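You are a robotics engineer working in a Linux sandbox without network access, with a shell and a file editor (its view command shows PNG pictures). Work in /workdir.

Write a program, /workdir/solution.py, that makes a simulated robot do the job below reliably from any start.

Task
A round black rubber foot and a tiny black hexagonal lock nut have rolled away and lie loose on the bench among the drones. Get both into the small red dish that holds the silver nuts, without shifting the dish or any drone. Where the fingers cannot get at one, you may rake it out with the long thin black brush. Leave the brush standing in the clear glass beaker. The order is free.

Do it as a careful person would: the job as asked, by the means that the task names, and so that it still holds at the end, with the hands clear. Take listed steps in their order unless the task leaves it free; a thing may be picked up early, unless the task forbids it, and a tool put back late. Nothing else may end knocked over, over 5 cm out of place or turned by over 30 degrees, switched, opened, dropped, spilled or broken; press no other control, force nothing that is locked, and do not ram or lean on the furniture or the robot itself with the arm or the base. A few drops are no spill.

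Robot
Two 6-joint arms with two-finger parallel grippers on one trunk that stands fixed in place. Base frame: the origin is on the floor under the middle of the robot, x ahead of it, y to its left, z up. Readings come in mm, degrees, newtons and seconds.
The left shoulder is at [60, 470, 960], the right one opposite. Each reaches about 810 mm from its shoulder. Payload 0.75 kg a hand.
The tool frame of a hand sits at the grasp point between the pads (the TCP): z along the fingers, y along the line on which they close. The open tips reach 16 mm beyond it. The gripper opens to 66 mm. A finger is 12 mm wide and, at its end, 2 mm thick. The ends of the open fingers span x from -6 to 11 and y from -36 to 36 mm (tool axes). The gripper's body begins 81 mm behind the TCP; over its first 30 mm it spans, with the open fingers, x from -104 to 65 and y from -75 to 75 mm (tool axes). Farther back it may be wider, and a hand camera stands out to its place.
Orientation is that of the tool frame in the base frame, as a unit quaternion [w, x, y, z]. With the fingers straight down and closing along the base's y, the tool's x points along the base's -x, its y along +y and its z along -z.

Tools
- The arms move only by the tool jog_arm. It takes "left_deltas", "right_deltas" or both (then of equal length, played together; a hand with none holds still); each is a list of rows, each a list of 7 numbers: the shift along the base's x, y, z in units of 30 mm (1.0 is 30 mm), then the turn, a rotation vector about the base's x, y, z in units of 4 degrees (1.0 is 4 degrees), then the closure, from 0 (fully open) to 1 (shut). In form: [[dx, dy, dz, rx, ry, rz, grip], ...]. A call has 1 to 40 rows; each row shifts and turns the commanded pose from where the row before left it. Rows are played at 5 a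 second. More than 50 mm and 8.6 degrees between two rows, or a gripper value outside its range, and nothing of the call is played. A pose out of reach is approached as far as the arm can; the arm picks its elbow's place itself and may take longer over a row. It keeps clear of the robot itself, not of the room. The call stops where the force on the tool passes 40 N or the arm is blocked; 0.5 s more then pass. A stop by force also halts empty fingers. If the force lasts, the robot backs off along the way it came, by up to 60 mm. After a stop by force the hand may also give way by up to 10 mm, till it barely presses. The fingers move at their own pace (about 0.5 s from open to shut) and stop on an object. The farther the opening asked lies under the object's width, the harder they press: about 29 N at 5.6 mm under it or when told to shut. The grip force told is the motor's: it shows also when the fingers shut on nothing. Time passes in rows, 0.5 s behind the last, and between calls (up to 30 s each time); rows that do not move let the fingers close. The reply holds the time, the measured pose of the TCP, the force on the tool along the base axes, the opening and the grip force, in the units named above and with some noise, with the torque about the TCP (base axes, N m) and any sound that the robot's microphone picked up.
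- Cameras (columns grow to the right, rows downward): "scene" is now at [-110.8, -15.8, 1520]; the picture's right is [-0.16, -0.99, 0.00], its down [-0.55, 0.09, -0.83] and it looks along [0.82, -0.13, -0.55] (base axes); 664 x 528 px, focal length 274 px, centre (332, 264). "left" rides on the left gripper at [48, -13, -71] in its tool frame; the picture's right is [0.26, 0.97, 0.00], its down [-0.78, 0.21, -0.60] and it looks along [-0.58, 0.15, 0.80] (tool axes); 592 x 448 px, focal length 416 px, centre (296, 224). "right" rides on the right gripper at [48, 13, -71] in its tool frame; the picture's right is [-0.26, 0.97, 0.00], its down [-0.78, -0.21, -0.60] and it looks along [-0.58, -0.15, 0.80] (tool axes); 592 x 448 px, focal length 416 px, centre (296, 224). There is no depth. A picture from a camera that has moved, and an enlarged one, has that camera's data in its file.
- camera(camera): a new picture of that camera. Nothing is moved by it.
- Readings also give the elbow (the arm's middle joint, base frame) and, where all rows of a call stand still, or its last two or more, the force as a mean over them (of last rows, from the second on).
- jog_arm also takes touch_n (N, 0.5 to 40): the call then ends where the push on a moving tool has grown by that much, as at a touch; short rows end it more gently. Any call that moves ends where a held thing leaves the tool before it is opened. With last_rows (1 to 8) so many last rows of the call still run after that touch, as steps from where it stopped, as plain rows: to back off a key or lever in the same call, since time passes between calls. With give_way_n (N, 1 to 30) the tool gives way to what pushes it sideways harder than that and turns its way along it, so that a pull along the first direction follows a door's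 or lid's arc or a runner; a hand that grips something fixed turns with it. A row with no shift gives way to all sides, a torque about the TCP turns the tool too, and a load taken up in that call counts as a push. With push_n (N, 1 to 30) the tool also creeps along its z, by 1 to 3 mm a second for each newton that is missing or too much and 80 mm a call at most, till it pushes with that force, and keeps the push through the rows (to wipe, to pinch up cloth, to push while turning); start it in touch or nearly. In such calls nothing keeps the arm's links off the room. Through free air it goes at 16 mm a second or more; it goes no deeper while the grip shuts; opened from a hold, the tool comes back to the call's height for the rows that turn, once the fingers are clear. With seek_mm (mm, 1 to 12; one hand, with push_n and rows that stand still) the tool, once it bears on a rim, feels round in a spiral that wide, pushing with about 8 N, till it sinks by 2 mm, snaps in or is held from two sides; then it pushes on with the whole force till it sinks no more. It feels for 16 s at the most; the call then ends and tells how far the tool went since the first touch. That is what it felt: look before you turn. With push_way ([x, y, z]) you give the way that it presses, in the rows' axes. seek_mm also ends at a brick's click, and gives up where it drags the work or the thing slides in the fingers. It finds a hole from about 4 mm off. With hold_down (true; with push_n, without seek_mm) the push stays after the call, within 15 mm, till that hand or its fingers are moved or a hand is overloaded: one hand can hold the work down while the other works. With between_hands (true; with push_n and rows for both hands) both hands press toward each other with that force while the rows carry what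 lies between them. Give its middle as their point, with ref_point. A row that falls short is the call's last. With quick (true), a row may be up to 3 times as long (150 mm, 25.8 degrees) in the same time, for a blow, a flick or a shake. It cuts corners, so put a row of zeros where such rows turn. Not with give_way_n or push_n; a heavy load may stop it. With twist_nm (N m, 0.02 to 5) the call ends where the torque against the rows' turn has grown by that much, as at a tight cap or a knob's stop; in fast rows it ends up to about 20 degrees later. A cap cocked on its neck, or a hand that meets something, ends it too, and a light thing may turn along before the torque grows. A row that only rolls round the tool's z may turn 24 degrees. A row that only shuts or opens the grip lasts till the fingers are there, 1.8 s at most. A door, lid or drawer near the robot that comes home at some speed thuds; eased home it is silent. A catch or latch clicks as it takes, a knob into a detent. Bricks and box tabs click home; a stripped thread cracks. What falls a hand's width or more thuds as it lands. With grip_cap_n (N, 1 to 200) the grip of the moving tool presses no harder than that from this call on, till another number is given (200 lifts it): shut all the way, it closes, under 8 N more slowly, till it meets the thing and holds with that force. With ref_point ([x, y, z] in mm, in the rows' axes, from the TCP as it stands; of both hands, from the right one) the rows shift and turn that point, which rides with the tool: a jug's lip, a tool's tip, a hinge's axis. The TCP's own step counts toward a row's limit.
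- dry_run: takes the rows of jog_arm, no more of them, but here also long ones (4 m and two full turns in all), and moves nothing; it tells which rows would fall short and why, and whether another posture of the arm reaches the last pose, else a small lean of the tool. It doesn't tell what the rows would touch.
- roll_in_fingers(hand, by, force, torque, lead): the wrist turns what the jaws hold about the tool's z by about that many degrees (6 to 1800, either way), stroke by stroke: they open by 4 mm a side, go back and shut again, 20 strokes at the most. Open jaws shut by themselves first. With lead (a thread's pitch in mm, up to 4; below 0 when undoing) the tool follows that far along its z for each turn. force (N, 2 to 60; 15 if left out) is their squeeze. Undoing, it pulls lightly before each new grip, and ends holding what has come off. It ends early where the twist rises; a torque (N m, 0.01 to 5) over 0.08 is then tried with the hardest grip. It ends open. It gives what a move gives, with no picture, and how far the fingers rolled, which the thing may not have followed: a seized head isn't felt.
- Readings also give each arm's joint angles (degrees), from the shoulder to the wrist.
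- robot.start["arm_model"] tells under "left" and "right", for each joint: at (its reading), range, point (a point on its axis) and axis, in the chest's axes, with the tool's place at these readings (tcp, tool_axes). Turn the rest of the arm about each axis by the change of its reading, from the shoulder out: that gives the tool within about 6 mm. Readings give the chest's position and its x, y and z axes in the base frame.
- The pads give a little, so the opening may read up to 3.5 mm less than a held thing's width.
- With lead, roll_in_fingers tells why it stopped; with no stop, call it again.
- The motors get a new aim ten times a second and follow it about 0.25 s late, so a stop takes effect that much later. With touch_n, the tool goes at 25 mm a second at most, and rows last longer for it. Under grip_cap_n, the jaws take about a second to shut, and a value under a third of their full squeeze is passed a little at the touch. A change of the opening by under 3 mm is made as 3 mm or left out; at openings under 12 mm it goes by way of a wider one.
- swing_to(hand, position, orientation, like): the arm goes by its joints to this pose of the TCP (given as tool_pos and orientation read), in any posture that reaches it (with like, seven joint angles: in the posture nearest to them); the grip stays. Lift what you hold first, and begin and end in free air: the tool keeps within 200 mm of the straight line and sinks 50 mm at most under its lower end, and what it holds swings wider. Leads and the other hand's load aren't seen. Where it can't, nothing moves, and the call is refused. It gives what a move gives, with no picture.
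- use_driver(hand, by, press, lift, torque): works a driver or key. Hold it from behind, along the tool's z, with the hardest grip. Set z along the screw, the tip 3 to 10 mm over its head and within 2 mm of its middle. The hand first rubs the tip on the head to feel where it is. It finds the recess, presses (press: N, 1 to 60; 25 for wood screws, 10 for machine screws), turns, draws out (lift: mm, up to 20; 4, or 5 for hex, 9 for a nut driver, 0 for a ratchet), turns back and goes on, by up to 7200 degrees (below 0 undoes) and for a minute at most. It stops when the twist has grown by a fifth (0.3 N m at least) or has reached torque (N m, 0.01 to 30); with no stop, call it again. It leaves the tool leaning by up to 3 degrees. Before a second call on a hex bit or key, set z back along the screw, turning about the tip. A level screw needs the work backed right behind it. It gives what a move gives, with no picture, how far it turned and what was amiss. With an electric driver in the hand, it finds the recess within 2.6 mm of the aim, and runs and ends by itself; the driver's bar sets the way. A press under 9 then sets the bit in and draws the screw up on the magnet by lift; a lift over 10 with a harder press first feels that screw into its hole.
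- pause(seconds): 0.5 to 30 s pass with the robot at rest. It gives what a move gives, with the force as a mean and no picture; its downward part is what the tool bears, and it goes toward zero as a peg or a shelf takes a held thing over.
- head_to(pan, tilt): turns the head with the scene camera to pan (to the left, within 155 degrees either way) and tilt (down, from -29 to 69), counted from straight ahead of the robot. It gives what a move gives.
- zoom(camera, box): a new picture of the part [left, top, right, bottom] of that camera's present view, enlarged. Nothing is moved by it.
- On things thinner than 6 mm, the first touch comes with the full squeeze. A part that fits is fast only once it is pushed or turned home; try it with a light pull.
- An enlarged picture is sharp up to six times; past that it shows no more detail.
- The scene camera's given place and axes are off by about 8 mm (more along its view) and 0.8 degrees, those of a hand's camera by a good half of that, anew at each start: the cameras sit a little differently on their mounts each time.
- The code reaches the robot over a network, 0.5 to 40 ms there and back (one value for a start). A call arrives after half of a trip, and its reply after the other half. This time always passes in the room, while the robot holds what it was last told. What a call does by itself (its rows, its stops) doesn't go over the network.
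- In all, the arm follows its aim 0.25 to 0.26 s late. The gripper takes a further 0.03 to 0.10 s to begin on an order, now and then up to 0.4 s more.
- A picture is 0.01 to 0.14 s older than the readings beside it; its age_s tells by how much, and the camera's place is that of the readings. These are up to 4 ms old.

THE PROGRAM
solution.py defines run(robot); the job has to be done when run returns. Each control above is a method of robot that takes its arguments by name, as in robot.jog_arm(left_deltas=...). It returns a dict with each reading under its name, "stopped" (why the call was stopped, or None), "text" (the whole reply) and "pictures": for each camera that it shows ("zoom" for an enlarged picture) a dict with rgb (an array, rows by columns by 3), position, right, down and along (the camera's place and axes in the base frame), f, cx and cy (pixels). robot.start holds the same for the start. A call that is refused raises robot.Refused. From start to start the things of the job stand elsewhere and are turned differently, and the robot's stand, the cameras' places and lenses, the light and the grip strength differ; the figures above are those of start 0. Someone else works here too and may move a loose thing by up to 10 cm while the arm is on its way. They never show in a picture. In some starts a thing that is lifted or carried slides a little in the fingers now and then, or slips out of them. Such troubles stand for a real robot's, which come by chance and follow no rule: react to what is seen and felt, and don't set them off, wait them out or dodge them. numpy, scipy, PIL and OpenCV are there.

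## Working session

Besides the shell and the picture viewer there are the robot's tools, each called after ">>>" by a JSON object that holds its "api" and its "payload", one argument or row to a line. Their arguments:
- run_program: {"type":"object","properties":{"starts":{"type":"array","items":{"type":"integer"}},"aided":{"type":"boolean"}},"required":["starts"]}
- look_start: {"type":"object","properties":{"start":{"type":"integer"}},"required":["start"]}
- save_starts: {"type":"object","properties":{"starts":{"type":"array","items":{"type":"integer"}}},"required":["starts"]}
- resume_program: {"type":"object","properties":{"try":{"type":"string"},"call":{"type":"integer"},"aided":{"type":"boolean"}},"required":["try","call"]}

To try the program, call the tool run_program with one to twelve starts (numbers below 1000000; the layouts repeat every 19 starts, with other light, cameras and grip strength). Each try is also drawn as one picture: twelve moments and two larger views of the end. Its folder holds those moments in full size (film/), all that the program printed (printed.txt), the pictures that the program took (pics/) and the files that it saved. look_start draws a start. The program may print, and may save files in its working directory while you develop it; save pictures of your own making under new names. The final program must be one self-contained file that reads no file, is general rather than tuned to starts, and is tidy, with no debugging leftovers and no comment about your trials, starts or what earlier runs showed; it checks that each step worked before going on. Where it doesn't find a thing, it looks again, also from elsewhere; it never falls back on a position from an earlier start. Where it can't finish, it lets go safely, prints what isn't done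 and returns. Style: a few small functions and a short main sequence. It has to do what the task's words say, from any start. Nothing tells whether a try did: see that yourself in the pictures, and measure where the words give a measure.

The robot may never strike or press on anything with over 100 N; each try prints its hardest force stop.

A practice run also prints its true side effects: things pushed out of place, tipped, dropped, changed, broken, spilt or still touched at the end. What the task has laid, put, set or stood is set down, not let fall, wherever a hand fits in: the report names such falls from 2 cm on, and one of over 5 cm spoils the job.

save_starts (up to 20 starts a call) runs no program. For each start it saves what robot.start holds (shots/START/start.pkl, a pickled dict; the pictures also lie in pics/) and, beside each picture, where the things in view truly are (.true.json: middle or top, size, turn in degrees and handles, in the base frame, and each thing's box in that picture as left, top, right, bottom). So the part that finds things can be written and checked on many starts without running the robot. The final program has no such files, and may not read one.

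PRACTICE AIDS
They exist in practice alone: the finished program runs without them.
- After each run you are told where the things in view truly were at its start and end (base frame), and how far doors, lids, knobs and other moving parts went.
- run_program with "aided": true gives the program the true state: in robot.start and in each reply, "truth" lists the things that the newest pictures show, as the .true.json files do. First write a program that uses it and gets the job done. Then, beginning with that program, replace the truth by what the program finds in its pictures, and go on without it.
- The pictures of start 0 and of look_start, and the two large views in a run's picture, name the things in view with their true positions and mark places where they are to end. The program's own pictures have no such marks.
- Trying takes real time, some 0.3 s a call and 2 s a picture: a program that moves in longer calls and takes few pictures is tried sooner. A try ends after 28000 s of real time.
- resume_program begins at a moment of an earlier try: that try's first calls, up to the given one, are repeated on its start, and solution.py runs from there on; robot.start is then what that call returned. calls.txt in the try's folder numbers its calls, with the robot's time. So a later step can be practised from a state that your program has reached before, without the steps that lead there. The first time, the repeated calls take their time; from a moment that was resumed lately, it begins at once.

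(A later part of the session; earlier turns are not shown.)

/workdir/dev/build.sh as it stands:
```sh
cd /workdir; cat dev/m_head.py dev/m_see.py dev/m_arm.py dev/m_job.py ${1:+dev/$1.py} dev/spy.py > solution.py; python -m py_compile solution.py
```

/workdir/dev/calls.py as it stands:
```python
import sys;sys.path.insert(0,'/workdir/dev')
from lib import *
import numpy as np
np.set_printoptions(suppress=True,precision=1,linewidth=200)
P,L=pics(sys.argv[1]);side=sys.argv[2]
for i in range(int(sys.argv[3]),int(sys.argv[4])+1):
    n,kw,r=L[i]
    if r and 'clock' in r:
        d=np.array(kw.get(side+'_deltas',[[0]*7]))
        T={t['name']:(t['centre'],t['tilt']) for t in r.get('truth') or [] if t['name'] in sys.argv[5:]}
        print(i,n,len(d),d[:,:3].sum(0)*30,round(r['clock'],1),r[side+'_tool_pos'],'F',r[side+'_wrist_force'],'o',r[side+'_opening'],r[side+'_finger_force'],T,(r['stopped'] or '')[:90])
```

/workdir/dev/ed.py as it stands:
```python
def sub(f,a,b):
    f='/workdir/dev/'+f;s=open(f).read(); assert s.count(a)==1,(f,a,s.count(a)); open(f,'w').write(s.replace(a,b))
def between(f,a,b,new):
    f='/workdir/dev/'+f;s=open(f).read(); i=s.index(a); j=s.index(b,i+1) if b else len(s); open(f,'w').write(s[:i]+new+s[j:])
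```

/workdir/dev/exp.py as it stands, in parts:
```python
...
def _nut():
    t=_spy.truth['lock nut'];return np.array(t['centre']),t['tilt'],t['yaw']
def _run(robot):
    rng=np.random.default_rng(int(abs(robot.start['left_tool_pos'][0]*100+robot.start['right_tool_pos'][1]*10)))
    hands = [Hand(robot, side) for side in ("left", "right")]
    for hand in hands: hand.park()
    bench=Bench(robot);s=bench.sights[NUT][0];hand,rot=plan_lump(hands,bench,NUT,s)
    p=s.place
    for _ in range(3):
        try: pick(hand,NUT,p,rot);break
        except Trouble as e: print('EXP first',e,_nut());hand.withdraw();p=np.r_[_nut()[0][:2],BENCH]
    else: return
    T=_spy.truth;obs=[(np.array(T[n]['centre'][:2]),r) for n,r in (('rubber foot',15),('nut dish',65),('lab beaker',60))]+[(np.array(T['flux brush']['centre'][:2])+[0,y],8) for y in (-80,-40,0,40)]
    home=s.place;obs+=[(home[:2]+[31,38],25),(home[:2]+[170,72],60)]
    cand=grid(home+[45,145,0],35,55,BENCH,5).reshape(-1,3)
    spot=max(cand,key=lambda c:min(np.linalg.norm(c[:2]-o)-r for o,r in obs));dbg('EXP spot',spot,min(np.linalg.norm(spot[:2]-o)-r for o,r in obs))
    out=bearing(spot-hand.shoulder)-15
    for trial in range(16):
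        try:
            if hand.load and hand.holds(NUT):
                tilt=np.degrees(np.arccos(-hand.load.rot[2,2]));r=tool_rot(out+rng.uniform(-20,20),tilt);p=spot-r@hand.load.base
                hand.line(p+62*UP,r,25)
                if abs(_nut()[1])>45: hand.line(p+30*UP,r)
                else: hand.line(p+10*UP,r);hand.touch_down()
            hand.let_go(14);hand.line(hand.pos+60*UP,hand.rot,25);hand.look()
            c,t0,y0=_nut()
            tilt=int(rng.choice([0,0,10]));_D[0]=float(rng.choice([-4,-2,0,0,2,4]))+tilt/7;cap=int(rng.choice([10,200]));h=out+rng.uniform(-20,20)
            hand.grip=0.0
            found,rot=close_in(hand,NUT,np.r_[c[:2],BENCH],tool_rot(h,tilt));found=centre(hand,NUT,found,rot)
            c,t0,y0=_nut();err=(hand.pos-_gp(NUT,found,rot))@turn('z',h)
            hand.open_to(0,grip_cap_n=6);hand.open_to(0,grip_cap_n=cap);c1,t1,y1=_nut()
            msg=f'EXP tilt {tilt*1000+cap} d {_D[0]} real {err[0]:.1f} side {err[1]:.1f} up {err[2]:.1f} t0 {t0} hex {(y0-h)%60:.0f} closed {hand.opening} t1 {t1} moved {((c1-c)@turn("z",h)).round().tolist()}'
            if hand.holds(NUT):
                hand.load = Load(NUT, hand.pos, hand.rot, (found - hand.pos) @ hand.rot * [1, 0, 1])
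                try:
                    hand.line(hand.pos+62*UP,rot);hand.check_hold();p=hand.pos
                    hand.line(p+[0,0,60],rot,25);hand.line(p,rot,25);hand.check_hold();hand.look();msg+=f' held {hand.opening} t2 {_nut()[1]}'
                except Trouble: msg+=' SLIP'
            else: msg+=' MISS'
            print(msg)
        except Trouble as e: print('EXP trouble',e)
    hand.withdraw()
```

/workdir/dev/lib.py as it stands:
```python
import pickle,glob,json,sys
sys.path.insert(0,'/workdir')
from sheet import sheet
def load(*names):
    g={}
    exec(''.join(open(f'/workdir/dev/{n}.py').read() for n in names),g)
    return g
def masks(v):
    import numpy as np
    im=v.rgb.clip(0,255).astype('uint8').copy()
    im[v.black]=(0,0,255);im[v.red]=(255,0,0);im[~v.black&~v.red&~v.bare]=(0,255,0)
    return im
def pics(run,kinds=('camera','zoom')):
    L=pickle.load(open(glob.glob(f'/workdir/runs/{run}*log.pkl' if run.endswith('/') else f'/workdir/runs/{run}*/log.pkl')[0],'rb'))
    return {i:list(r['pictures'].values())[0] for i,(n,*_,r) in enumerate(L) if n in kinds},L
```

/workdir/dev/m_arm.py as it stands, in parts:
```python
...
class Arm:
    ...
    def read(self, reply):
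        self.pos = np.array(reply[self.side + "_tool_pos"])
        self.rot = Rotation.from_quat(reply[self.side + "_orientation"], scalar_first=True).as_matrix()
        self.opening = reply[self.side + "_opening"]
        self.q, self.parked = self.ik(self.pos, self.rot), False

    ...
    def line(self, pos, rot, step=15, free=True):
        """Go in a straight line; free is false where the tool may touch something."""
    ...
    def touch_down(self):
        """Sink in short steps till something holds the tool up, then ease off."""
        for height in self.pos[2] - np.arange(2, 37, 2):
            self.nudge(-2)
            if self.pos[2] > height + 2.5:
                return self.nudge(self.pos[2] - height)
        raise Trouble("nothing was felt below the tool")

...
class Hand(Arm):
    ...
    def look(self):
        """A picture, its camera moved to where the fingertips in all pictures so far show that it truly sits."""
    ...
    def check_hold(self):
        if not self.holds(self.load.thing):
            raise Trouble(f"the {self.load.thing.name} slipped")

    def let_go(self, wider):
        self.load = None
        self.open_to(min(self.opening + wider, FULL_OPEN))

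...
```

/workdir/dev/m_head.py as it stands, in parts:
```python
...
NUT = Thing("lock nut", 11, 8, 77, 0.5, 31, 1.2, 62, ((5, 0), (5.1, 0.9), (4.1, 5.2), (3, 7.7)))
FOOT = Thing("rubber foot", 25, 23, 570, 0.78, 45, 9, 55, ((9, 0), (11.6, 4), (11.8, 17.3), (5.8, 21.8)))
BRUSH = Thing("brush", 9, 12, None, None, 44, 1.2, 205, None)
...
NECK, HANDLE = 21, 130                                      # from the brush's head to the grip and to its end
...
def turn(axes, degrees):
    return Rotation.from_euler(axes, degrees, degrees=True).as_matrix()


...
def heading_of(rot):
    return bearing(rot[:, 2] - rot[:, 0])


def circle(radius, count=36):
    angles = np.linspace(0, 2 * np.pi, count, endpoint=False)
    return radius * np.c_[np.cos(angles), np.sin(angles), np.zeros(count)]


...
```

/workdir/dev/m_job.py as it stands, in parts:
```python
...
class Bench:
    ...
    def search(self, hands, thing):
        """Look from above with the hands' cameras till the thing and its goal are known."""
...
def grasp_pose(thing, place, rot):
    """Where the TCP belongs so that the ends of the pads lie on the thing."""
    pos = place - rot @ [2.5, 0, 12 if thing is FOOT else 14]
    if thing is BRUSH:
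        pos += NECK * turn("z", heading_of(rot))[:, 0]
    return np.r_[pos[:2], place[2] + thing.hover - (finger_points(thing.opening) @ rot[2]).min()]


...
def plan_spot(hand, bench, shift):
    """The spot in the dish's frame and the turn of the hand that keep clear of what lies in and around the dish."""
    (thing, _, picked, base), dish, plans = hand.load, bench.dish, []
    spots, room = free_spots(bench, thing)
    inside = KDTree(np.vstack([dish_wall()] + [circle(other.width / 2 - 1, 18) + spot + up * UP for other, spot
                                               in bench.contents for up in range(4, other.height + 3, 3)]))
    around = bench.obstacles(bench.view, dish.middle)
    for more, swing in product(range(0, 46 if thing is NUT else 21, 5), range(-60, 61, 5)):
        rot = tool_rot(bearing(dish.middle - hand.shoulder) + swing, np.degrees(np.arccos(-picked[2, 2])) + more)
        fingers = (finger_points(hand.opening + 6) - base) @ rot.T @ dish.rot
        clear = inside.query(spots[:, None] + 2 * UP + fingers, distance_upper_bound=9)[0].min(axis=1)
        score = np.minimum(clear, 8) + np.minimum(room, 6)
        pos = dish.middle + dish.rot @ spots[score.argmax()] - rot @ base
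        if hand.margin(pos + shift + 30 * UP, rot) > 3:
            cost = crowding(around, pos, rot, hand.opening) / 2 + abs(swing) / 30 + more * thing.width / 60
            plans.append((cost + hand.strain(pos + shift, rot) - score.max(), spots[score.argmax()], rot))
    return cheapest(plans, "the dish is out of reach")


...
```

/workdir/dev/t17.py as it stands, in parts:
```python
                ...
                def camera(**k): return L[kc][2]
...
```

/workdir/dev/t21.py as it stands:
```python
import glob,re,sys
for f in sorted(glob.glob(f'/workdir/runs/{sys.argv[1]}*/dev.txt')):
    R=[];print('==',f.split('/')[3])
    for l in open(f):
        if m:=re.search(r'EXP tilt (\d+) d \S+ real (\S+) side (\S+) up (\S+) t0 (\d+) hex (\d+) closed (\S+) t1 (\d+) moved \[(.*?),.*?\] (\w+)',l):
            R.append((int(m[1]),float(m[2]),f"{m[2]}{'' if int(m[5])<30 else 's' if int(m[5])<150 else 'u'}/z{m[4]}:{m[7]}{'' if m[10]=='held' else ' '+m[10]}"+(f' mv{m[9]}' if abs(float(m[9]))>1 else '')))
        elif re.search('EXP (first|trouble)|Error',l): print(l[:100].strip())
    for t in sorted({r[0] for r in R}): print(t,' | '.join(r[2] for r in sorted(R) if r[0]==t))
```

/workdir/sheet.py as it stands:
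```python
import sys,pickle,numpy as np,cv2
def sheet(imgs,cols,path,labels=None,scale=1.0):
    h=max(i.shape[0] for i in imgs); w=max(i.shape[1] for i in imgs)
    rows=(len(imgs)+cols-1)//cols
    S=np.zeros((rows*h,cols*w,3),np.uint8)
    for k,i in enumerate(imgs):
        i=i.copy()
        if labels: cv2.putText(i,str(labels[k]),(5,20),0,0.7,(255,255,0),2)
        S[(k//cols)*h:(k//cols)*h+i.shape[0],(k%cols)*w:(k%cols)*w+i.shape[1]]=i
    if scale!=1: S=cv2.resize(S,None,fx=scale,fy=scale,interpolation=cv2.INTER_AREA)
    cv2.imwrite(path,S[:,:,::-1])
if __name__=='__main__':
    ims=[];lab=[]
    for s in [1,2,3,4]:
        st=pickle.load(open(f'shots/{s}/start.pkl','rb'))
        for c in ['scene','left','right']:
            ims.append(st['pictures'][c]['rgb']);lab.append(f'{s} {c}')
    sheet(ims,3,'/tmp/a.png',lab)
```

>>> {"api": "run_program", "payload": {
  "starts": [31,22,12,17,27,30],
  "aided": true
}}

```text
start 31: the program ran to its end; ended at 723 s after 646 calls; force stops 0; side effects: none; picture: runs/028_start31/film.png
truly, at the start (base frame, mm): rubber foot middle [335.0, -207.0, 911.0], turned 144.0 degrees; nut dish middle [444.0, -12.0, 911.0], turned -164.0 degrees; lock nut middle [360.0, -313.0, 904.0], turned -70.0 degrees; flux brush middle [347.0, 52.0, 906.0], turned -90.0 degrees; lab beaker middle [442.0, 178.0, 947.0], turned -59.0 degrees; propeller nut middle [391.0, -275.0, 938.0], turned -90.0 degrees; long-range drone motor middle [391.0, -275.0, 920.0], turned to 0.0 degrees (shut 0.0, open 360.0); calibration key middle [605.0, 563.0, 945.0], slid to -0.0 (shut 0.0, open 2.0); propeller middle [531.0, -241.0, 904.0], turned 157.0 degrees; pitch stick middle [653.0, 571.0, 969.0], turned to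 0.0 degrees (shut 0.0, open 24.0); scout drone motor middle [695.0, 359.0, 1059.0], turned to -0.0 degrees (shut 0.0, open 360.0); long-range drone middle [484.0, -405.0, 945.0], turned -94.0 degrees; propeller nut middle [590.0, -286.0, 938.0], turned -90.0 degrees; roll gimbal middle [653.0, 571.0, 936.0], turned to -0.0 degrees (shut 0.0, open 24.0); throttle stick middle [640.0, 659.0, 966.0], turned to -24.0 degrees (shut -24.0, open 24.0); long-range drone motor middle [590.0, -286.0, 920.0], turned to 0.0 degrees (shut 0.0, open 360.0)
truly, at the end (base frame, mm): rubber foot middle [335.0, -207.0, 911.0], turned 144.0 degrees; nut dish middle [444.0, -12.0, 911.0], turned -164.0 degrees; flux brush middle [347.0, 52.0, 906.0], turned -90.0 degrees; lab beaker middle [442.0, 178.0, 947.0], turned -59.0 degrees; cargo drone tracking ball middle [361.0, -609.0, 1109.0], turned 178.0 degrees; cargo drone tracking ball middle [361.0, -593.0, 1076.0], turned 178.0 degrees; screw-on propeller middle [323.0, -525.0, 1000.0], turned -90.0 degrees; cargo drone motor middle [329.0, -536.0, 987.0], turned to -0.0 degrees (shut 0.0, open 360.0); propeller nut middle [361.0, -518.0, 938.0], turned -90.0 degrees; long-range drone motor middle [361.0, -518.0, 920.0], turned to 0.0 degrees (shut 0.0, open 360.0); propeller nut middle [391.0, -275.0, 938.0], turned -90.0 degrees; long-range drone motor middle [391.0, -275.0, 920.0], turned to 0.0 degrees (shut 0.0, open 360.0); screw-on propeller middle [535.0, -532.0, 1000.0], turned -90.0 degrees; long-range drone middle [484.0, -405.0, 945.0], turned -94.0 degrees; cargo drone motor middle [541.0, -543.0, 987.0], turned to -0.0 degrees (shut 0.0, open 360.0); cargo drone middle [439.0, -678.0, 1000.0], turned 178.0 degrees
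truly, parts that move: long-range drone motor turns from 0 (shut) to 360 (open) degrees: 0 at the start, 0 to 0 on the way, 0 at the end; calibration key slides from 0 (shut) to 2 (open) mm: -0 at the start, -0 to -0 on the way, -0 at the end; pitch stick turns from 0 (shut) to 24 (open) degrees: 0 at the start, 0 to 0 on the way, 0 at the end; scout drone motor turns from 0 (shut) to 360 (open) degrees: -0 at the start, -0 to -0 on the way, -0 at the end; roll gimbal turns from 0 (shut) to 24 (open) degrees: -0 at the start, -0 to -0 on the way, -0 at the end; throttle stick turns from -24 (shut) to 24 (open) degrees: -24 at the start, -24 to -24 on the way, -24 at the end; long-range drone motor turns from 0 (shut) to 360 (open) degrees: 0 at the start, 0 to 0 on the way, 0 at the end; cargo drone motor turns from 0 (shut) to 360 (open) degrees: -0 at the start, -0 to -0 on the way, -0 at the end

start 22: the program ran to its end; ended at 750 s after 668 calls; force stops 0; side effects: none; picture: runs/028_start22/film.png
truly, at the start (base frame, mm): rubber foot middle [320.0, 4.0, 911.0], turned 52.0 degrees; nut dish middle [449.0, 69.0, 911.0], turned -46.0 degrees; flux brush middle [347.0, 152.0, 906.0], turned -90.0 degrees; lab beaker middle [434.0, 396.0, 947.0], turned -10.0 degrees; cargo drone tracking ball middle [362.0, -509.0, 1109.0], turned 178.0 degrees; cargo drone tracking ball middle [361.0, -493.0, 1076.0], turned 178.0 degrees; screw-on propeller middle [323.0, -425.0, 1000.0], turned -90.0 degrees; cargo drone motor middle [329.0, -436.0, 987.0], turned to -0.0 degrees (shut 0.0, open 360.0); propeller nut middle [362.0, -418.0, 938.0], turned -90.0 degrees; cargo drone middle [439.0, -578.0, 1000.0], turned 178.0 degrees;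 long-range drone motor middle [362.0, -418.0, 920.0], turned to 0.0 degrees (shut 0.0, open 360.0); screw-on propeller middle [535.0, -432.0, 1000.0], turned -90.0 degrees; screw-on propeller middle [310.0, -720.0, 1000.0], turned -90.0 degrees; cargo drone motor middle [541.0, -443.0, 987.0], turned to -0.0 degrees (shut 0.0, open 360.0); cargo drone tracking ball middle [567.0, -536.0, 1000.0], turned 178.0 degrees; propeller nut middle [552.0, -436.0, 938.0], turned -90.0 degrees
truly, at the end (base frame, mm): rubber foot middle [320.0, 4.0, 911.0], turned 52.0 degrees; nut dish middle [449.0, 69.0, 911.0], turned -46.0 degrees; flux brush middle [347.0, 152.0, 906.0], turned -90.0 degrees; lab beaker middle [434.0, 396.0, 947.0], turned -10.0 degrees; cargo drone tracking ball middle [362.0, -509.0, 1109.0], turned 178.0 degrees; cargo drone tracking ball middle [361.0, -493.0, 1076.0], turned 178.0 degrees; screw-on propeller middle [323.0, -425.0, 1000.0], turned -90.0 degrees; cargo drone motor middle [329.0, -436.0, 987.0], turned to -0.0 degrees (shut 0.0, open 360.0); long-range drone motor middle [362.0, -418.0, 920.0], turned to 0.0 degrees (shut 0.0, open 360.0); cargo drone middle [439.0, -578.0, 1000.0], turned 178.0 degrees; screw-on propeller middle [535.0, -432.0, 1000.0], turned -90.0 degrees; screw-on propeller middle [310.0, -720.0, 1000.0], turned -90.0 degrees; cargo drone motor middle [541.0, -443.0, 987.0], turned to -0.0 degrees (shut 0.0, open 360.0); cargo drone motor middle [320.0, -713.0, 987.0], turned to -0.0 degrees (shut 0.0, open 360.0); cargo drone tracking ball middle [567.0, -536.0, 1000.0], turned 178.0 degrees; long-range drone middle [485.0, -305.0, 945.0], turned -94.0 degrees
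truly, parts that move: cargo drone motor turns from 0 (shut) to 360 (open) degrees: -0 at the start, -0 to -0 on the way, -0 at the end; long-range drone motor turns from 0 (shut) to 360 (open) degrees: 0 at the start, 0 to 0 on the way, 0 at the end; cargo drone motor turns from 0 (shut) to 360 (open) degrees: -0 at the start, -0 to -0 on the way, -0 at the end; cargo drone motor turns from 0 (shut) to 360 (open) degrees: -0 at the start, -0 to -0 on the way, -0 at the end; long-range drone motor turns from 0 (shut) to 360 (open) degrees: 0 at the start, 0 to 0 on the way, 0 at the end; cargo drone motor turns from 0 (shut) to 360 (open) degrees: -0 at the start, -0 to -0 on the way, -0 at the end; long-range drone motor turns from 0 (shut) to 360 (open) degrees: 0 at the start, 0 to 0 on the way, 0 at the end; long-range drone motor turns from 0 (shut) to 360 (open) degrees: 0 at the start, 0 to 0 on the way, 0 at the end

start 12: the program ran to its end; ended at 736 s after 644 calls; force stops 0; side effects: none; picture: runs/028_start12/film.png
truly, at the start (base frame, mm): rubber foot middle [335.0, -207.0, 911.0], turned 145.0 degrees; nut dish middle [444.0, -12.0, 911.0], turned -164.0 degrees; lock nut middle [360.0, -313.0, 904.0], turned -70.0 degrees; flux brush middle [347.0, 52.0, 906.0], turned -90.0 degrees; lab beaker middle [442.0, 179.0, 947.0], turned -58.0 degrees; propeller nut middle [391.0, -275.0, 938.0], turned -90.0 degrees; long-range drone motor middle [391.0, -275.0, 920.0], turned to 0.0 degrees (shut 0.0, open 360.0); calibration key middle [605.0, 563.0, 945.0], slid to -0.0 (shut 0.0, open 2.0); propeller middle [532.0, -241.0, 904.0], turned 157.0 degrees; pitch stick middle [653.0, 571.0, 969.0], turned to 0.0 degrees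 (shut 0.0, open 24.0); scout drone motor middle [695.0, 359.0, 1059.0], turned to -0.0 degrees (shut 0.0, open 360.0); long-range drone middle [485.0, -405.0, 945.0], turned -94.0 degrees; propeller nut middle [590.0, -286.0, 938.0], turned -90.0 degrees; roll gimbal middle [653.0, 571.0, 936.0], turned to -0.0 degrees (shut 0.0, open 24.0); throttle stick middle [640.0, 659.0, 966.0], turned to -24.0 degrees (shut -24.0, open 24.0); long-range drone motor middle [590.0, -286.0, 920.0], turned to 0.0 degrees (shut 0.0, open 360.0)
truly, at the end (base frame, mm): rubber foot middle [335.0, -207.0, 911.0], turned 145.0 degrees; nut dish middle [444.0, -12.0, 911.0], turned -164.0 degrees; flux brush middle [347.0, 52.0, 906.0], turned -90.0 degrees; lab beaker middle [442.0, 179.0, 947.0], turned -58.0 degrees; cargo drone tracking ball middle [362.0, -609.0, 1109.0], turned 178.0 degrees; cargo drone tracking ball middle [361.0, -593.0, 1076.0], turned 178.0 degrees; screw-on propeller middle [323.0, -525.0, 1000.0], turned -90.0 degrees; cargo drone motor middle [329.0, -536.0, 987.0], turned to -0.0 degrees (shut 0.0, open 360.0); propeller nut middle [362.0, -518.0, 938.0], turned -90.0 degrees; long-range drone motor middle [362.0, -518.0, 920.0], turned to 0.0 degrees (shut 0.0, open 360.0); long-range drone motor middle [391.0, -275.0, 920.0], turned to 0.0 degrees (shut 0.0, open 360.0); screw-on propeller middle [535.0, -532.0, 1000.0], turned -90.0 degrees; long-range drone middle [485.0, -405.0, 945.0], turned -94.0 degrees; cargo drone motor middle [541.0, -543.0, 987.0], turned to -0.0 degrees (shut 0.0, open 360.0); cargo drone middle [439.0, -678.0, 1000.0], turned 178.0 degrees; propeller nut middle [552.0, -536.0, 938.0], turned -90.0 degrees
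truly, parts that move: long-range drone motor turns from 0 (shut) to 360 (open) degrees: 0 at the start, 0 to 0 on the way, 0 at the end; calibration key slides from 0 (shut) to 2 (open) mm: -0 at the start, -0 to -0 on the way, -0 at the end; pitch stick turns from 0 (shut) to 24 (open) degrees: 0 at the start, 0 to 0 on the way, 0 at the end; scout drone motor turns from 0 (shut) to 360 (open) degrees: -0 at the start, -0 to -0 on the way, -0 at the end; roll gimbal turns from 0 (shut) to 24 (open) degrees: -0 at the start, -0 to -0 on the way, -0 at the end; throttle stick turns from -24 (shut) to 24 (open) degrees: -24 at the start, -24 to -24 on the way, -24 at the end; long-range drone motor turns from 0 (shut) to 360 (open) degrees: 0 at the start, 0 to 0 on the way, 0 at the end; cargo drone motor turns from 0 (shut) to 360 (open) degrees: -0 at the start, -0 to -0 on the way, -0 at the end

start 17: the program ran to its end; ended at 672 s after 580 calls; force stops 0; side effects: none; picture: runs/028_start17/film.png
truly, at the start (base frame, mm): rubber foot middle [324.0, -52.0, 911.0], turned 154.0 degrees; nut dish middle [447.0, 22.0, 911.0], turned 159.0 degrees; flux brush middle [347.0, 102.0, 906.0], turned -90.0 degrees; lab beaker middle [398.0, 318.0, 947.0], turned -74.0 degrees; cargo drone tracking ball middle [361.0, -543.0, 1076.0], turned 178.0 degrees; screw-on propeller middle [323.0, -475.0, 1000.0], turned -90.0 degrees; cargo drone motor middle [329.0, -486.0, 987.0], turned to -0.0 degrees (shut 0.0, open 360.0); propeller nut middle [362.0, -468.0, 938.0], turned -90.0 degrees; long-range drone motor middle [362.0, -468.0, 920.0], turned to 0.0 degrees (shut 0.0, open 360.0); cargo drone middle [439.0, -628.0, 1000.0],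 turned 178.0 degrees; screw-on propeller middle [535.0, -482.0, 1000.0], turned -90.0 degrees; cargo drone motor middle [541.0, -493.0, 987.0], turned to -0.0 degrees (shut 0.0, open 360.0); long-range drone middle [485.0, -355.0, 945.0], turned -94.0 degrees; cargo drone tracking ball middle [567.0, -586.0, 1000.0], turned 178.0 degrees; propeller nut middle [552.0, -486.0, 938.0], turned -90.0 degrees; spare nut middle [432.0, 41.0, 906.0], turned 165.0 degrees
truly, at the end (base frame, mm): rubber foot middle [324.0, -52.0, 911.0], turned 154.0 degrees; nut dish middle [447.0, 22.0, 911.0], turned 159.0 degrees; flux brush middle [347.0, 102.0, 906.0], turned -90.0 degrees; lab beaker middle [398.0, 318.0, 947.0], turned -74.0 degrees; cargo drone tracking ball middle [362.0, -559.0, 1109.0], turned 178.0 degrees; cargo drone tracking ball middle [361.0, -543.0, 1076.0], turned 178.0 degrees; screw-on propeller middle [323.0, -475.0, 1000.0], turned -90.0 degrees; cargo drone motor middle [329.0, -486.0, 987.0], turned to -0.0 degrees (shut 0.0, open 360.0); propeller nut middle [362.0, -468.0, 938.0], turned -90.0 degrees; long-range drone motor middle [362.0, -468.0, 920.0], turned to 0.0 degrees (shut 0.0, open 360.0); cargo drone middle [439.0, -628.0, 1000.0], turned 178.0 degrees; screw-on propeller middle [535.0, -482.0, 1000.0], turned -90.0 degrees; cargo drone motor middle [541.0, -493.0, 987.0], turned to -0.0 degrees (shut 0.0, open 360.0); long-range drone middle [485.0, -355.0, 945.0], turned -94.0 degrees; long-range drone motor middle [391.0, -225.0, 920.0], turned to 3.3 degrees (shut 0.0, open 360.0); screw-on propeller middle [310.0, -770.0, 1000.0], turned -90.0 degrees
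truly, parts that move: cargo drone motor turns from 0 (shut) to 360 (open) degrees: -0 at the start, -0 to -0 on the way, -0 at the end; long-range drone motor turns from 0 (shut) to 360 (open) degrees: 0 at the start, 0 to 3.3 on the way, 3.3 at the end; cargo drone motor turns from 0 (shut) to 360 (open) degrees: -0 at the start, -0 to -0 on the way, -0 at the end; long-range drone motor turns from 0 (shut) to 360 (open) degrees: 0 at the start, 0 to 0 on the way, 0 at the end; long-range drone motor turns from 0 (shut) to 360 (open) degrees: 0 at the start, 0 to 0 on the way, 0 at the end; long-range drone motor turns from 0 (shut) to 360 (open) degrees: 0 at the start, -1.6 to 3.3 on the way, 3.3 at the end; long-range drone motor turns from 0 (shut) to 360 (open) degrees: 0 at the start, 0 to 0 on the way, 0 at the end; cargo drone motor turns from 0 (shut) to 360 (open) degrees: -0 at the start, -0 to -0 on the way, -0 at the end

start 27: the program ran to its end; ended at 507 s after 450 calls; force stops 0; side effects: none; picture: runs/028_start27/film.png
truly, at the start (base frame, mm): rubber foot middle [462.0, -156.0, 911.0], turned -162.0 degrees; nut dish middle [506.0, -3.0, 911.0], turned 67.0 degrees; lock nut middle [410.0, -263.0, 904.0], turned -70.0 degrees; flux brush middle [397.0, 102.0, 906.0], turned -90.0 degrees; lab beaker middle [480.0, 129.0, 947.0], turned 83.0 degrees; propeller nut middle [441.0, -225.0, 938.0], turned -90.0 degrees; long-range drone motor middle [441.0, -225.0, 920.0], turned to 0.0 degrees (shut 0.0, open 360.0); spare nut middle [483.0, -17.0, 906.0], turned 82.0 degrees; spare nut middle [491.0, 4.0, 906.0], turned 116.0 degrees; spare nut middle [510.0, -36.0, 906.0], turned 86.0 degrees; spare nut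 middle [522.0, -12.0, 906.0], turned 90.0 degrees; spare nut middle [526.0, 11.0, 906.0], turned 73.0 degrees; screw-on propeller middle [373.0, -475.0, 1000.0], turned -90.0 degrees; cargo drone motor middle [379.0, -486.0, 987.0], turned to -0.0 degrees (shut 0.0, open 360.0); long-range drone middle [534.0, -355.0, 945.0], turned -94.0 degrees; propeller middle [581.0, -191.0, 904.0], turned 157.0 degrees
truly, at the end (base frame, mm): rubber foot middle [462.0, -156.0, 911.0], turned -162.0 degrees; nut dish middle [506.0, -3.0, 911.0], turned 67.0 degrees; flux brush middle [397.0, 102.0, 906.0], turned -90.0 degrees; lab beaker middle [480.0, 129.0, 947.0], turned 83.0 degrees; cargo drone tracking ball middle [411.0, -559.0, 1109.0], turned 178.0 degrees; cargo drone tracking ball middle [411.0, -543.0, 1076.0], turned 178.0 degrees; screw-on propeller middle [373.0, -475.0, 1000.0], turned -90.0 degrees; cargo drone motor middle [379.0, -486.0, 987.0], turned to -0.0 degrees (shut 0.0, open 360.0); propeller nut middle [411.0, -468.0, 938.0], turned -90.0 degrees; long-range drone motor middle [411.0, -468.0, 920.0], turned to 0.0 degrees (shut 0.0, open 360.0); cargo drone middle [489.0, -628.0, 1000.0], turned 178.0 degrees; propeller nut middle [441.0, -225.0, 938.0], turned -90.0 degrees; screw-on propeller middle [585.0, -482.0, 1000.0], turned -90.0 degrees; long-range drone motor middle [441.0, -225.0, 920.0], turned to 0.0 degrees (shut 0.0, open 360.0); cargo drone motor middle [591.0, -493.0, 987.0], turned to -0.0 degrees (shut 0.0, open 360.0); long-range drone middle [534.0, -355.0, 945.0], turned -94.0 degrees
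truly, parts that move: long-range drone motor turns from 0 (shut) to 360 (open) degrees: 0 at the start, 0 to 0 on the way, 0 at the end; cargo drone motor turns from 0 (shut) to 360 (open) degrees: -0 at the start, -0 to -0 on the way, -0 at the end; cargo drone motor turns from 0 (shut) to 360 (open) degrees: -0 at the start, -0 to -0 on the way, -0 at the end; long-range drone motor turns from 0 (shut) to 360 (open) degrees: 0 at the start, 0 to 0 on the way, 0 at the end; cargo drone motor turns from 0 (shut) to 360 (open) degrees: -0 at the start, -0 to -0 on the way, -0 at the end; long-range drone motor turns from 0 (shut) to 360 (open) degrees: 0 at the start, 0 to 0 on the way, 0 at the end; cargo drone motor turns from 0 (shut) to 360 (open) degrees: -0 at the start, -0 to -0 on the way, -0 at the end; long-range drone motor turns from 0 (shut) to 360 (open) degrees: 0 at the start, 0 to 0 on the way, 0 at the end

start 30: the program ran to its end; ended at 572 s after 512 calls; force stops 0; side effects: stray nut on the floor; picture: runs/028_start30/film.png
truly, at the start (base frame, mm): rubber foot middle [487.0, -222.0, 911.0], turned 115.0 degrees; nut dish middle [558.0, -79.0, 911.0], turned 19.0 degrees; lock nut middle [460.0, -313.0, 904.0], turned -70.0 degrees; flux brush middle [447.0, 52.0, 906.0], turned -90.0 degrees; lab beaker middle [614.0, 229.0, 947.0], turned -164.0 degrees; propeller nut middle [491.0, -275.0, 938.0], turned -90.0 degrees; long-range drone motor middle [491.0, -275.0, 920.0], turned to 0.0 degrees (shut 0.0, open 360.0); spare nut middle [537.0, -104.0, 906.0], turned 38.0 degrees; spare nut middle [532.0, -72.0, 906.0], turned 35.0 degrees; spare nut middle [553.0, -63.0, 906.0], turned 68.0 degrees; spare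 nut middle [562.0, -97.0, 906.0], turned 43.0 degrees; spare nut middle [576.0, -58.0, 906.0], turned 55.0 degrees; spare nut middle [582.0, -84.0, 906.0], turned 26.0 degrees
truly, at the end (base frame, mm): rubber foot middle [487.0, -222.0, 911.0], turned 115.0 degrees; nut dish middle [558.0, -79.0, 911.0], turned 19.0 degrees; flux brush middle [447.0, 52.0, 906.0], turned -90.0 degrees; lab beaker middle [614.0, 229.0, 947.0], turned -164.0 degrees; cargo drone tracking ball middle [461.0, -609.0, 1109.0], turned 178.0 degrees; cargo drone tracking ball middle [461.0, -593.0, 1076.0], turned 178.0 degrees; screw-on propeller middle [423.0, -525.0, 1000.0], turned -90.0 degrees; cargo drone motor middle [429.0, -536.0, 987.0], turned to -0.0 degrees (shut 0.0, open 360.0); propeller nut middle [461.0, -518.0, 938.0], turned -90.0 degrees; long-range drone motor middle [461.0, -518.0, 920.0], turned to 0.0 degrees (shut 0.0, open 360.0); propeller nut middle [491.0, -275.0, 938.0], turned -90.0 degrees; long-range drone motor middle [491.0, -275.0, 920.0], turned to 0.0 degrees (shut 0.0, open 360.0); long-range drone middle [584.0, -405.0, 945.0], turned -94.0 degrees; cargo drone middle [539.0, -678.0, 1000.0], turned 178.0 degrees
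truly, parts that move: long-range drone motor turns from 0 (shut) to 360 (open) degrees: 0 at the start, 0 to 0 on the way, 0 at the end; cargo drone motor turns from 0 (shut) to 360 (open) degrees: -0 at the start, -0 to -0 on the way, -0 at the end; long-range drone motor turns from 0 (shut) to 360 (open) degrees: 0 at the start, 0 to 0 on the way, 0 at the end; long-range drone motor turns from 0 (shut) to 360 (open) degrees: 0 at the start, 0 to 0 on the way, 0 at the end; long-range drone motor turns from 0 (shut) to 360 (open) degrees: 0 at the start, 0 to 0 on the way, 0 at the end; cargo drone motor turns from 0 (shut) to 360 (open) degrees: -0 at the start, -0 to -0 on the way, -0 at the end; cargo drone motor turns from 0 (shut) to 360 (open) degrees: -0 at the start, -0 to -0 on the way, -0 at the end
```

```bash
cd /workdir; python dev/t21.py 028; grep -h "plan lock" runs/028*/dev.txt
```

```text
== 028_start12
EXP trouble the lock nut is no longer before the fingers
10 -2.0/z-0.9:8.5 SLIP | -0.5/z-0.7:8.8 | 0.0/z0.0:9.9 | 1.8/z0.1:8.2 | 3.9/z-0.3:9.9
200 -4.5/z-0.9:8.2 | -2.9/z1.6:7.8 | -1.9/z-0.7:8.2 | 2.1/z0.8:8.5 | 5.0/z-0.8:8.8
10010 0.5/z0.8:8.8 | 3.5/z0.2:8.5
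10200 1.0/z0.4:8.2 | 1.5/z-0.3:8.2 | 3.1/z-0.1:8.8
== 028_start17
EXP trouble the lock nut is no longer before the fingers
EXP trouble stopped in row 5 (right hand): the held thing left the tool; the commanded pose is now t
10 -2.4u/z1.1:9.9 | -0.2/z0.3:10.2 | 0.8/z-0.5:8.9 | 3.6/z0.6:9.7 | 3.8u/z0.8:8.7 SLIP | 4.8u/z1.1:8.9
200 0.3/z0.6:9.3 | 1.4s/z1.0:11.1 SLIP
10010 -2.1u/z-0.4:10.2 | 1.5/z0.1:8.9 | 1.9u/z1.8:9.1 | 5.9u/z1.7:0.0 MISS mv-9.0
10200 5.4/z-0.8:8.5 mv3.0 | 5.7/z-0.8:8.5
== 028_start22
10 -4.5/z1.3:8.2 mv-2.0 | -2.3/z-0.5:9.6 | -2.1/z0.8:8.6 | -2.1/z1.7:8.9 | 0.2/z1.2:8.4
200 -4.2/z1.1:8.6 | -3.5/z-0.1:9.1 | 1.3/z0.4:8.9 | 1.7/z-1.0:9.6 | 5.1/z0.9:9.6
10010 -3.1/z-0.2:9.6 | -1.9/z-0.2:8.4
10200 -3.4/z0.1:7.9 | -2.0/z-0.5:8.4 | -2.0/z-0.6:8.9 | 4.0/z0.0:8.6
== 028_start27
EXP trouble the right arm cannot reach there
EXP trouble the right arm cannot reach there
EXP trouble the right arm cannot reach there
EXP trouble the right arm cannot reach there
EXP trouble the right arm cannot reach there
EXP trouble the right arm cannot reach there
10 -1.5/z-0.8:8.2 | 1.9/z0.9:8.2 | 3.7/z-0.5:9.7 SLIP
200 -4.9/z-0.1:0.0 MISS | -3.4/z-0.9:8.4 SLIP mv2.0
10010 2.0/z-0.1:8.8 | 2.1/z1.7:7.6 | 4.6/z0.0:8.4
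10200 3.6/z-0.4:8.6 | 5.1/z-0.5:8.4
== 028_start30
EXP first the lock nut is no longer before the fingers (array([ 421., -267.,  904.]), 0, -124.0)
EXP trouble the right arm cannot reach there
EXP trouble the right arm cannot reach there
EXP trouble the right arm cannot reach there
EXP trouble the right arm cannot reach there
EXP trouble the right arm cannot reach there
10 -4.5/z-0.2:9.0 | -4.0/z1.3:7.8 | 1.2/z0.2:9.0
200 -2.2/z0.3:9.6 | -2.1/z0.6:9.0 SLIP | 0.2/z1.0:0.0 MISS | 1.7/z-0.3:8.4
10010 -2.2/z-0.1:8.7 | 6.0/z0.2:8.7
10200 0.9/z0.2:8.1 | 2.1/z-0.6:8.4
== 028_start31
10 -5.6/z0.1:0.0 MISS mv16.0 | -3.4/z-0.1:8.4 mv2.0 | -2.4/z0.4:8.4 | -2.1/z-0.5:8.7 | 3.1/z0.7:8.4 | 4.4/z-0.7:8.7
200 -4.0s/z-0.6:7.2 | -3.3/z0.4:8.1 | -1.5/z0.4:8.1 | -0.9/z0.3:9.0 SLIP | -0.6/z0.4:9.3 | 1.3/z-0.7:9.3
10010 -3.2/z0.4:8.1 | 0.4s/z0.1:7.5 | 2.9/z0.4:8.4
10200 -2.7/z0.4:8.1
[10 7] plan lock nut 15.5 right tilt 0 swing -90 elbow 118
[10 7] plan lock nut 16.0 right tilt 0 swing 70 elbow 107
[10 7] plan lock nut 17.0 right tilt 0 swing -90 elbow 100
[10 7] plan lock nut 15.9 right tilt 0 swing -80 elbow 97
[10 9] plan lock nut 16.7 right tilt 0 swing -80 elbow 96
[10 8] plan lock nut 14.5 right tilt 5 swing -80 elbow 117
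```

```bash
cd /workdir; python - <<'E'
import sys;sys.path.insert(0,'/workdir/dev')
from lib import *
import numpy as np
P,L=pics('028_start17/');last=None
for i,(n,k,r) in enumerate(L):
    for t in r.get('truth') or []:
        if t['name']=='long-range drone motor' and abs(t['centre'][1]+225)<5 and abs(t['centre'][0]-391)<5:
            v=t.get('joint') or {k:t[k] for k in t if k not in('box','centre','name','size','foot_top_z')}
            if v!=last: print(i,n,v,r.get('right_tool_pos'));last=v
for s in 27,30:
    P,L=pics(f'028_start{s}/');last=None
    for i,(n,k,r) in enumerate(L):
        for t in r.get('truth') or []:
            if t['name']=='lock nut': last=i
    print(s,'last seen',last)
E
for s in 27 30; do grep -n "EXP" runs/028_start$s/dev.txt | grep -B2 -m1 "cannot reach" | cut -c1-170; done;  grep -B12 "d 0.0 real 0.2 " runs/028_start30/dev.txt | cut -c1-150 | tail -5
```

```text
3 jog_arm {'moves': 'turns', 'axis': [0.0, 0.0, 1.0], 'pivot': [391.0, -225.0, 910.0], 'now': 0.0, 'shut_open': [0.0, 360.0]} [253.0, -433.7, 1236.7]
464 jog_arm {'moves': 'turns', 'axis': [0.0, 0.0, 1.0], 'pivot': [391.0, -225.0, 910.0], 'now': -0.1, 'shut_open': [0.0, 360.0]} [367.1, -194.0, 919.3]
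465 jog_arm {'moves': 'turns', 'axis': [0.0, 0.0, 1.0], 'pivot': [391.0, -225.0, 910.0], 'now': -1.6, 'shut_open': [0.0, 360.0]} [367.4, -193.4, 918.0]
466 jog_arm {'moves': 'turns', 'axis': [0.0, 0.0, 1.0], 'pivot': [391.0, -225.0, 910.0], 'now': -1.1, 'shut_open': [0.0, 360.0]} [367.1, -193.3, 917.3]
467 jog_arm {'moves': 'turns', 'axis': [0.0, 0.0, 1.0], 'pivot': [391.0, -225.0, 910.0], 'now': -1.0, 'shut_open': [0.0, 360.0]} [367.2, -193.3, 917.2]
470 jog_arm {'moves': 'turns', 'axis': [0.0, 0.0, 1.0], 'pivot': [391.0, -225.0, 910.0], 'now': 3.3, 'shut_open': [0.0, 360.0]} [367.4, -193.9, 925.1]
27 last seen 450
30 last seen 503
153:EXP tilt 10200 d 5.428571428571429 real 5.1 side 1.1 up -0.5 t0 0 hex 48 closed 8.4 t1 1 moved [1.0, 1.0, 0.0] held 8.4 t2 1
168:EXP tilt 200 d -2.0 real -3.4 side -0.6 up -0.9 t0 0 hex 16 closed 8.4 t1 3 moved [2.0, -1.0, 1.0] SLIP
170:EXP trouble the right arm cannot reach there
175:EXP tilt 200 d 0.0 real 0.2 side 0.1 up 1.0 t0 0 hex 1 closed 0.0 t1 0 moved [0.0, 0.0, 0.0] MISS
188:EXP tilt 200 d -2.0 real -2.1 side 0.5 up 0.6 t0 0 hex 27 closed 9.0 t1 0 moved [1.0, 1.0, 0.0] SLIP
191:EXP trouble the right arm cannot reach there
[464 515] track [-0.5  0.8  0. ] 73
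[470 520] mount [ 49.3  15.6 -77. ]
[470 520] track [-0.4  0.4  0. ] 73
[470 520] centred 907.1 [-0.2 -0.1 -1. ]
EXP tilt 200 d 0.0 real 0.2 side 0.1 up 1.0 t0 0 hex 1 closed 0.0 t1 0 moved [0.0, 0.0, 0.0] MISS
```

```bash
cd /workdir; python - <<'E'
import sys;sys.path.insert(0,'/workdir/dev')
from lib import *
for s in 27,30:
    P,L=pics(f'028_start{s}/');last=None;print(s)
    for i,(n,k,r) in enumerate(L):
        for t in r.get('truth') or []:
            if t['name']=='lock nut' and t['centre']!=last and i>len(L)-25: print(' ',i,n,t['centre'],t['tilt'],r.get('right_tool_pos'),r.get('right_opening'),(r.get('stopped') or '')[:60]);last=t['centre']
E
python dev/calls.py 028_start30/ right 452 472 'lock nut' | cut -c1-150;  grep -E "touch" runs/028_start30/dev.txt | awk '{printf "%s ", $4}'
```

```text
27
  427 jog_arm [435.0, -96.0, 904.0] 0 [440.3, -93.5, 915.5] 31.1 
  438 jog_arm [437.0, -96.0, 904.0] 3 [435.3, -92.6, 916.8] 8.4 
  439 jog_arm [437.0, -96.0, 905.0] 3 [435.3, -92.6, 917.1] 8.4 
  440 jog_arm [438.0, -94.0, 963.0] 4 [435.0, -91.9, 977.4] 7.6 
  441 jog_arm [461.0, -65.0, 904.0] 98 [435.1, -91.4, 1039.1] 0.0 stopped in row 4 (right hand): the held thing left the tool;
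30
  489 jog_arm [460.0, -149.0, 904.0] 0 [461.5, -152.5, 915.1] 31.2 
  498 jog_arm [459.0, -148.0, 904.0] 0 [459.9, -151.0, 916.8] 9.6 
  499 jog_arm [460.0, -148.0, 904.0] 0 [460.2, -150.7, 916.5] 9.0 
  500 jog_arm [459.0, -148.0, 964.0] 1 [459.1, -150.0, 976.4] 9.0 
  501 jog_arm [255.0, 48.0, 56.0] 70 [458.6, -149.4, 1009.0] 0.0 stopped in row 3 (right hand): the held thing left the tool;
  502 jog_arm [355.0, 81.0, 4.0] 2 [458.5, -149.3, 1008.3] 14.1 
453 jog_arm 7 [-43.7  -4.5 118.4] 503.8 [424.4, -154.4, 1098.2] F [-3.4, -3.7, -9.5] o 65.7 0.1 {'lock nut': ([460.0, -149.0, 904.0], 0)} 
454 jog_arm 4 [  1.1   1.4 -53.5] 505.1 [424.6, -154.2, 1044.1] F [19.4, 16.2, 8.2] o 65.7 0.1 {'lock nut': ([460.0, -149.0, 904.0], 0)} 
456 jog_arm 7 [  29.6   -0.4 -100.5] 507.7 [448.5, -155.5, 961.1] F [-3.4, -1.3, 2.6] o 40.8 0.1 {'lock nut': ([460.0, -149.0, 904.0], 0)} 
458 jog_arm 4 [ 16.5   5.2 -21.2] 509.8 [462.5, -151.8, 936.8] F [-14.4, -10.9, -2.0] o 32.7 0.1 {'lock nut': ([460.0, -149.0, 904.0], 0)} 
459 jog_arm 4 [ -2.6  -2.2 -11.7] 511.1 [461.7, -153.4, 925.8] F [-15.6, -11.5, -2.8] o 32.7 0.1 {'lock nut': ([460.0, -149.0, 904.0], 0)} 
460 jog_arm 2 [ 0.   0.  -1.8] 512.0 [461.2, -153.5, 923.7] F [-15.6, -11.6, -2.4] o 32.7 0.0 {'lock nut': ([460.0, -149.0, 904.0], 0)} 
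461 jog_arm 2 [ 0.  0. -2.] 512.9 [462.0, -153.1, 923.5] F [-3.4, -1.8, 2.7] o 32.7 0.0 {'lock nut': ([460.0, -149.0, 904.0], 0)} 
462 jog_arm 2 [ 0.  0. -2.] 513.8 [462.4, -152.8, 923.3] F [-1.2, -0.2, 4.4] o 32.7 0.1 {'lock nut': ([460.0, -149.0, 904.0], 0)} 
463 jog_arm 2 [0.  0.  3.6] 514.7 [462.2, -152.9, 923.2] F [-7.0, -5.5, -0.4] o 32.7 0.0 {'lock nut': ([460.0, -149.0, 904.0], 0)} 
465 jog_arm 4 [ 1.1  0.5 26.7] 516.6 [461.3, -153.6, 930.6] F [-1.2, 0.3, -8.8] o 32.7 0.0 {'lock nut': ([460.0, -149.0, 904.0], 0)} 
466 jog_arm 2 [-5.1  4.3  5. ] 517.5 [458.0, -150.7, 934.7] F [1.3, 0.4, -7.8] o 32.7 0.1 {'lock nut': ([460.0, -149.0, 904.0], 0)} 
467 jog_arm 3 [  0.9  -2.8 -10.8] 518.6 [458.3, -150.7, 928.6] F [17.3, 14.9, 0.9] o 32.7 0.0 {'lock nut': ([460.0, -149.0, 904.0], 0)} 
468 jog_arm 2 [ 0.   0.  -4.3] 519.5 [459.1, -150.4, 927.7] F [15.4, 12.5, 1.5] o 32.7 0.1 {'lock nut': ([460.0, -149.0, 904.0], 0)} 
469 jog_arm 2 [ 0.   0.  -3.4] 520.5 [459.0, -150.3, 925.3] F [14.1, 12.0, 1.6] o 32.7 0.1 {'lock nut': ([460.0, -149.0, 904.0], 0)} 
471 jog_arm 2 [0. 0. 0.] 523.6 [458.2, -150.6, 922.4] F [15.1, 12.5, 0.9] o 0.0 0.0 {'lock nut': ([460.0, -149.0, 904.0], 0)} 
472 jog_arm 2 [0. 0. 0.] 524.5 [458.1, -150.7, 922.4] F [13.7, 10.9, 0.3] o 0.0 0.1 {'lock nut': ([460.0, -149.0, 904.0], 0)} 
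899.6 898.8 899.2 898.8 899.3 898.9 899.2 899.4 899.0 898.9 899.2 898.7 899.0 902.1 899.0 899.2 899.2 898.7 899.1 899.0 907.1 899.1 
```

```bash
cd /workdir; cat > dev/t22.py <<'E'
from lib import *
import numpy as np,re
np.set_printoptions(suppress=True,precision=1,linewidth=200)
allt=[]
for f in sorted(glob.glob('/workdir/runs/02[678]*/dev.txt')):
    run=f.split('/')[3];P,L=pics(run+'/');T=[]
    for l in open(f):
        if m:=re.search(r'\[(\d+) \d+\] touch (\S+)',l):
            k=int(m[1])
            if L[k][2]['right_opening']>20: T.append((float(m[2]),k,L[k-1][2]['right_wrist_force'][2]))
    med=np.median([t[0] for t in T]);allt+=[(round(t[0]-med,1),t[2],run[2:],t[1]) for t in T]
    cap=200;last=None;sl=[]
    for i,(n,k,r) in enumerate(L):
        cap=k.get('grip_cap_n',cap);c=next((t['centre'] for t in r.get('truth') or [] if t['name']=='lock nut'),None)
        if 'left the tool' in (r.get('stopped') or ''):
            after=next((t['centre'] for e in L[i+1:i+4][::-1] for t in e[2].get('truth') or [] if t['name']=='lock nut'),c)
            o=next(e[2]['right_opening'] for e in L[:i][::-1] if 'clock' in e[2])
            sl.append(f"{cap}:o{o} h{r['right_tool_pos'][2]-917:.0f} d{np.linalg.norm(np.array(after[:2])-r['right_tool_pos'][:2]) if after else -1:.0f}")
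    print(run,' | '.join(sl))
allt.sort(reverse=True);print(len(allt));print([(float(a),b) for a,b,*_ in allt[:22]]);print('Fz pct',np.percentile([t[1] for t in allt if t[0]<1],[0,2,10,50,90]))
E
python dev/t22.py
```

```text
026_start24 200:o8.4 h24 d63
026_start31 200:o7.5 h33 d13 | 200:o6.7 h29 d17 | 200:o7.5 h34 d25 | 200:o7.2 h30 d18
027_start12 200:o8.8 h64 d34 | 200:o7.8 h44 d5 | 6:o30.6 h2 d19 | 200:o8.2 h66 d43 | 200:o6.5 h42 d8
027_start17 200:o9.3 h61 d72 | 200:o7.3 h30 d26 | 200:o7.5 h36 d9 | 200:o8.6 h3 d21 | 200:o9.5 h1 d14
027_start22 200:o7.4 h37 d28 | 200:o7.2 h31 d26
027_start27 200:o7.6 h66 d64 | 200:o8.8 h66 d44 | 200:o7.1 h35 d27
027_start30 200:o9.3 h63 d28 | 200:o9.0 h62 d31 | 200:o7.5 h37 d18 | 200:o8.4 h61 d10
027_start31 200:o8.4 h39 d11 | 200:o8.7 h46 d8 | 200:o7.0 h33 d19 | 200:o7.8 h33 d11 | 200:o9.0 h44 d13 | 200:o8.4 h47 d10
028_start12 
028_start17 200:o9.3 h15 d66 | 10:o8.7 h74 d87
028_start22 
028_start27 200:o7.6 h122 d37
028_start30 200:o9.0 h92 d253
028_start31 200:o9.0 h66 d32
200
[(7.9, 4.4), (5.8, 6.0), (4.0, 14.3), (3.6, 11.5), (3.4, 14.6), (3.2, 10.4), (3.2, 9.9), (2.4, 3.9), (2.2, 14.7), (2.1, 15.0), (1.9, 13.8), (1.9, 12.9), (1.8, 12.8), (1.8, 11.5), (1.5, 18.7), (1.5, 15.3), (1.5, 9.4), (1.3, 13.0), (1.2, 16.6), (1.2, 12.2), (1.2, 12.2), (1.1, 16.2)]
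Fz pct [ 5.8  8.4 10.5 14.3 16.8]
```

```bash
cd /workdir/dev; cat > e.py <<'E'
from ed import *
sub('m_arm.py','''        self.opening = reply[self.side + "_opening"]
''','''        self.opening, self.lift = reply[self.side + "_opening"], reply[self.side + "_wrist_force"][2]
''')
sub('m_arm.py','self.opening, self.lift =','self.opening, self.upthrust =')
sub('m_arm.py','''            if self.pos[2] > height + 2.5:
''','''            if self.pos[2] > height + (2.5 if self.upthrust > 8 else 6):     # friction alone can stall it briefly
''')
sub('m_job.py','''    pos = place - rot @ [2.5, 0, 12 if thing is FOOT else 14]
    if thing is BRUSH:
        pos += NECK * turn("z", heading_of(rot))[:, 0]
''','''    ahead = {NUT: tilt_of(rot) ** 2 / 125 + 0.5, FOOT: 0, BRUSH: NECK}[thing]       # tilted pads bear on their heels
    pos = place - rot @ [2.5, 0, 12 if thing is FOOT else 14] + ahead * turn("z", heading_of(rot))[:, 0]
''')
sub('m_job.py','np.degrees(np.arccos(-picked[2, 2])) + more','tilt_of(picked) + more')
sub('m_head.py','def circle(','''def tilt_of(rot):
    return np.degrees(np.arctan2(np.hypot(*rot[:2, 2]), -rot[2, 2]))


def circle(''')
between('exp.py',"            _D[0]=","            hand.grip=0.0","" ) if False else None
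sub('exp.py',"tilt=int(rng.choice([0,0,10]));_D[0]=float(rng.choice([-4,-2,0,0,2,4]))+tilt/7;cap=int(rng.choice([10,200]))","tilt=0;cap=(8,200)[trial%2]")
sub('exp.py',"hand.line(p+[0,0,60],rot,25);hand.line(p,rot,25);hand.check_hold();hand.look()","""
                    for leg in range(8):
                        hand.line(p+[0,-40 if leg%2 else 60,15*(leg%2)],rot@turn('z',20*(leg%2)),20);hand.check_hold();msg+=f' {hand.opening}'
                    hand.look()""")
sub('exp.py',"except Trouble: msg+=' SLIP'","""except Trouble as e:
                    q=hand.pos;hand.let_go(10);hand.line(q+[0,0,100],rot,25);hand.look();hand.robot.camera(camera='scene');msg+=f' SLIP h{q[2]-917:.0f} went {np.linalg.norm((_nut()[0]-q)[:2]):.0f} z{_nut()[0][2]}'""")
sub('exp.py',"            c,t0,y0=_nut()\n            tilt","            c,t0,y0=_nut()\n            if c[2]<890: break\n            tilt")
sub('exp.py','range(16)','range(14)')
E
python e.py; cd ..; cat dev/m_head.py dev/m_see.py dev/m_arm.py dev/m_job.py dev/spy.py dev/exp.py > solution.py; python -c "import solution"
```

```text
(no output)
```

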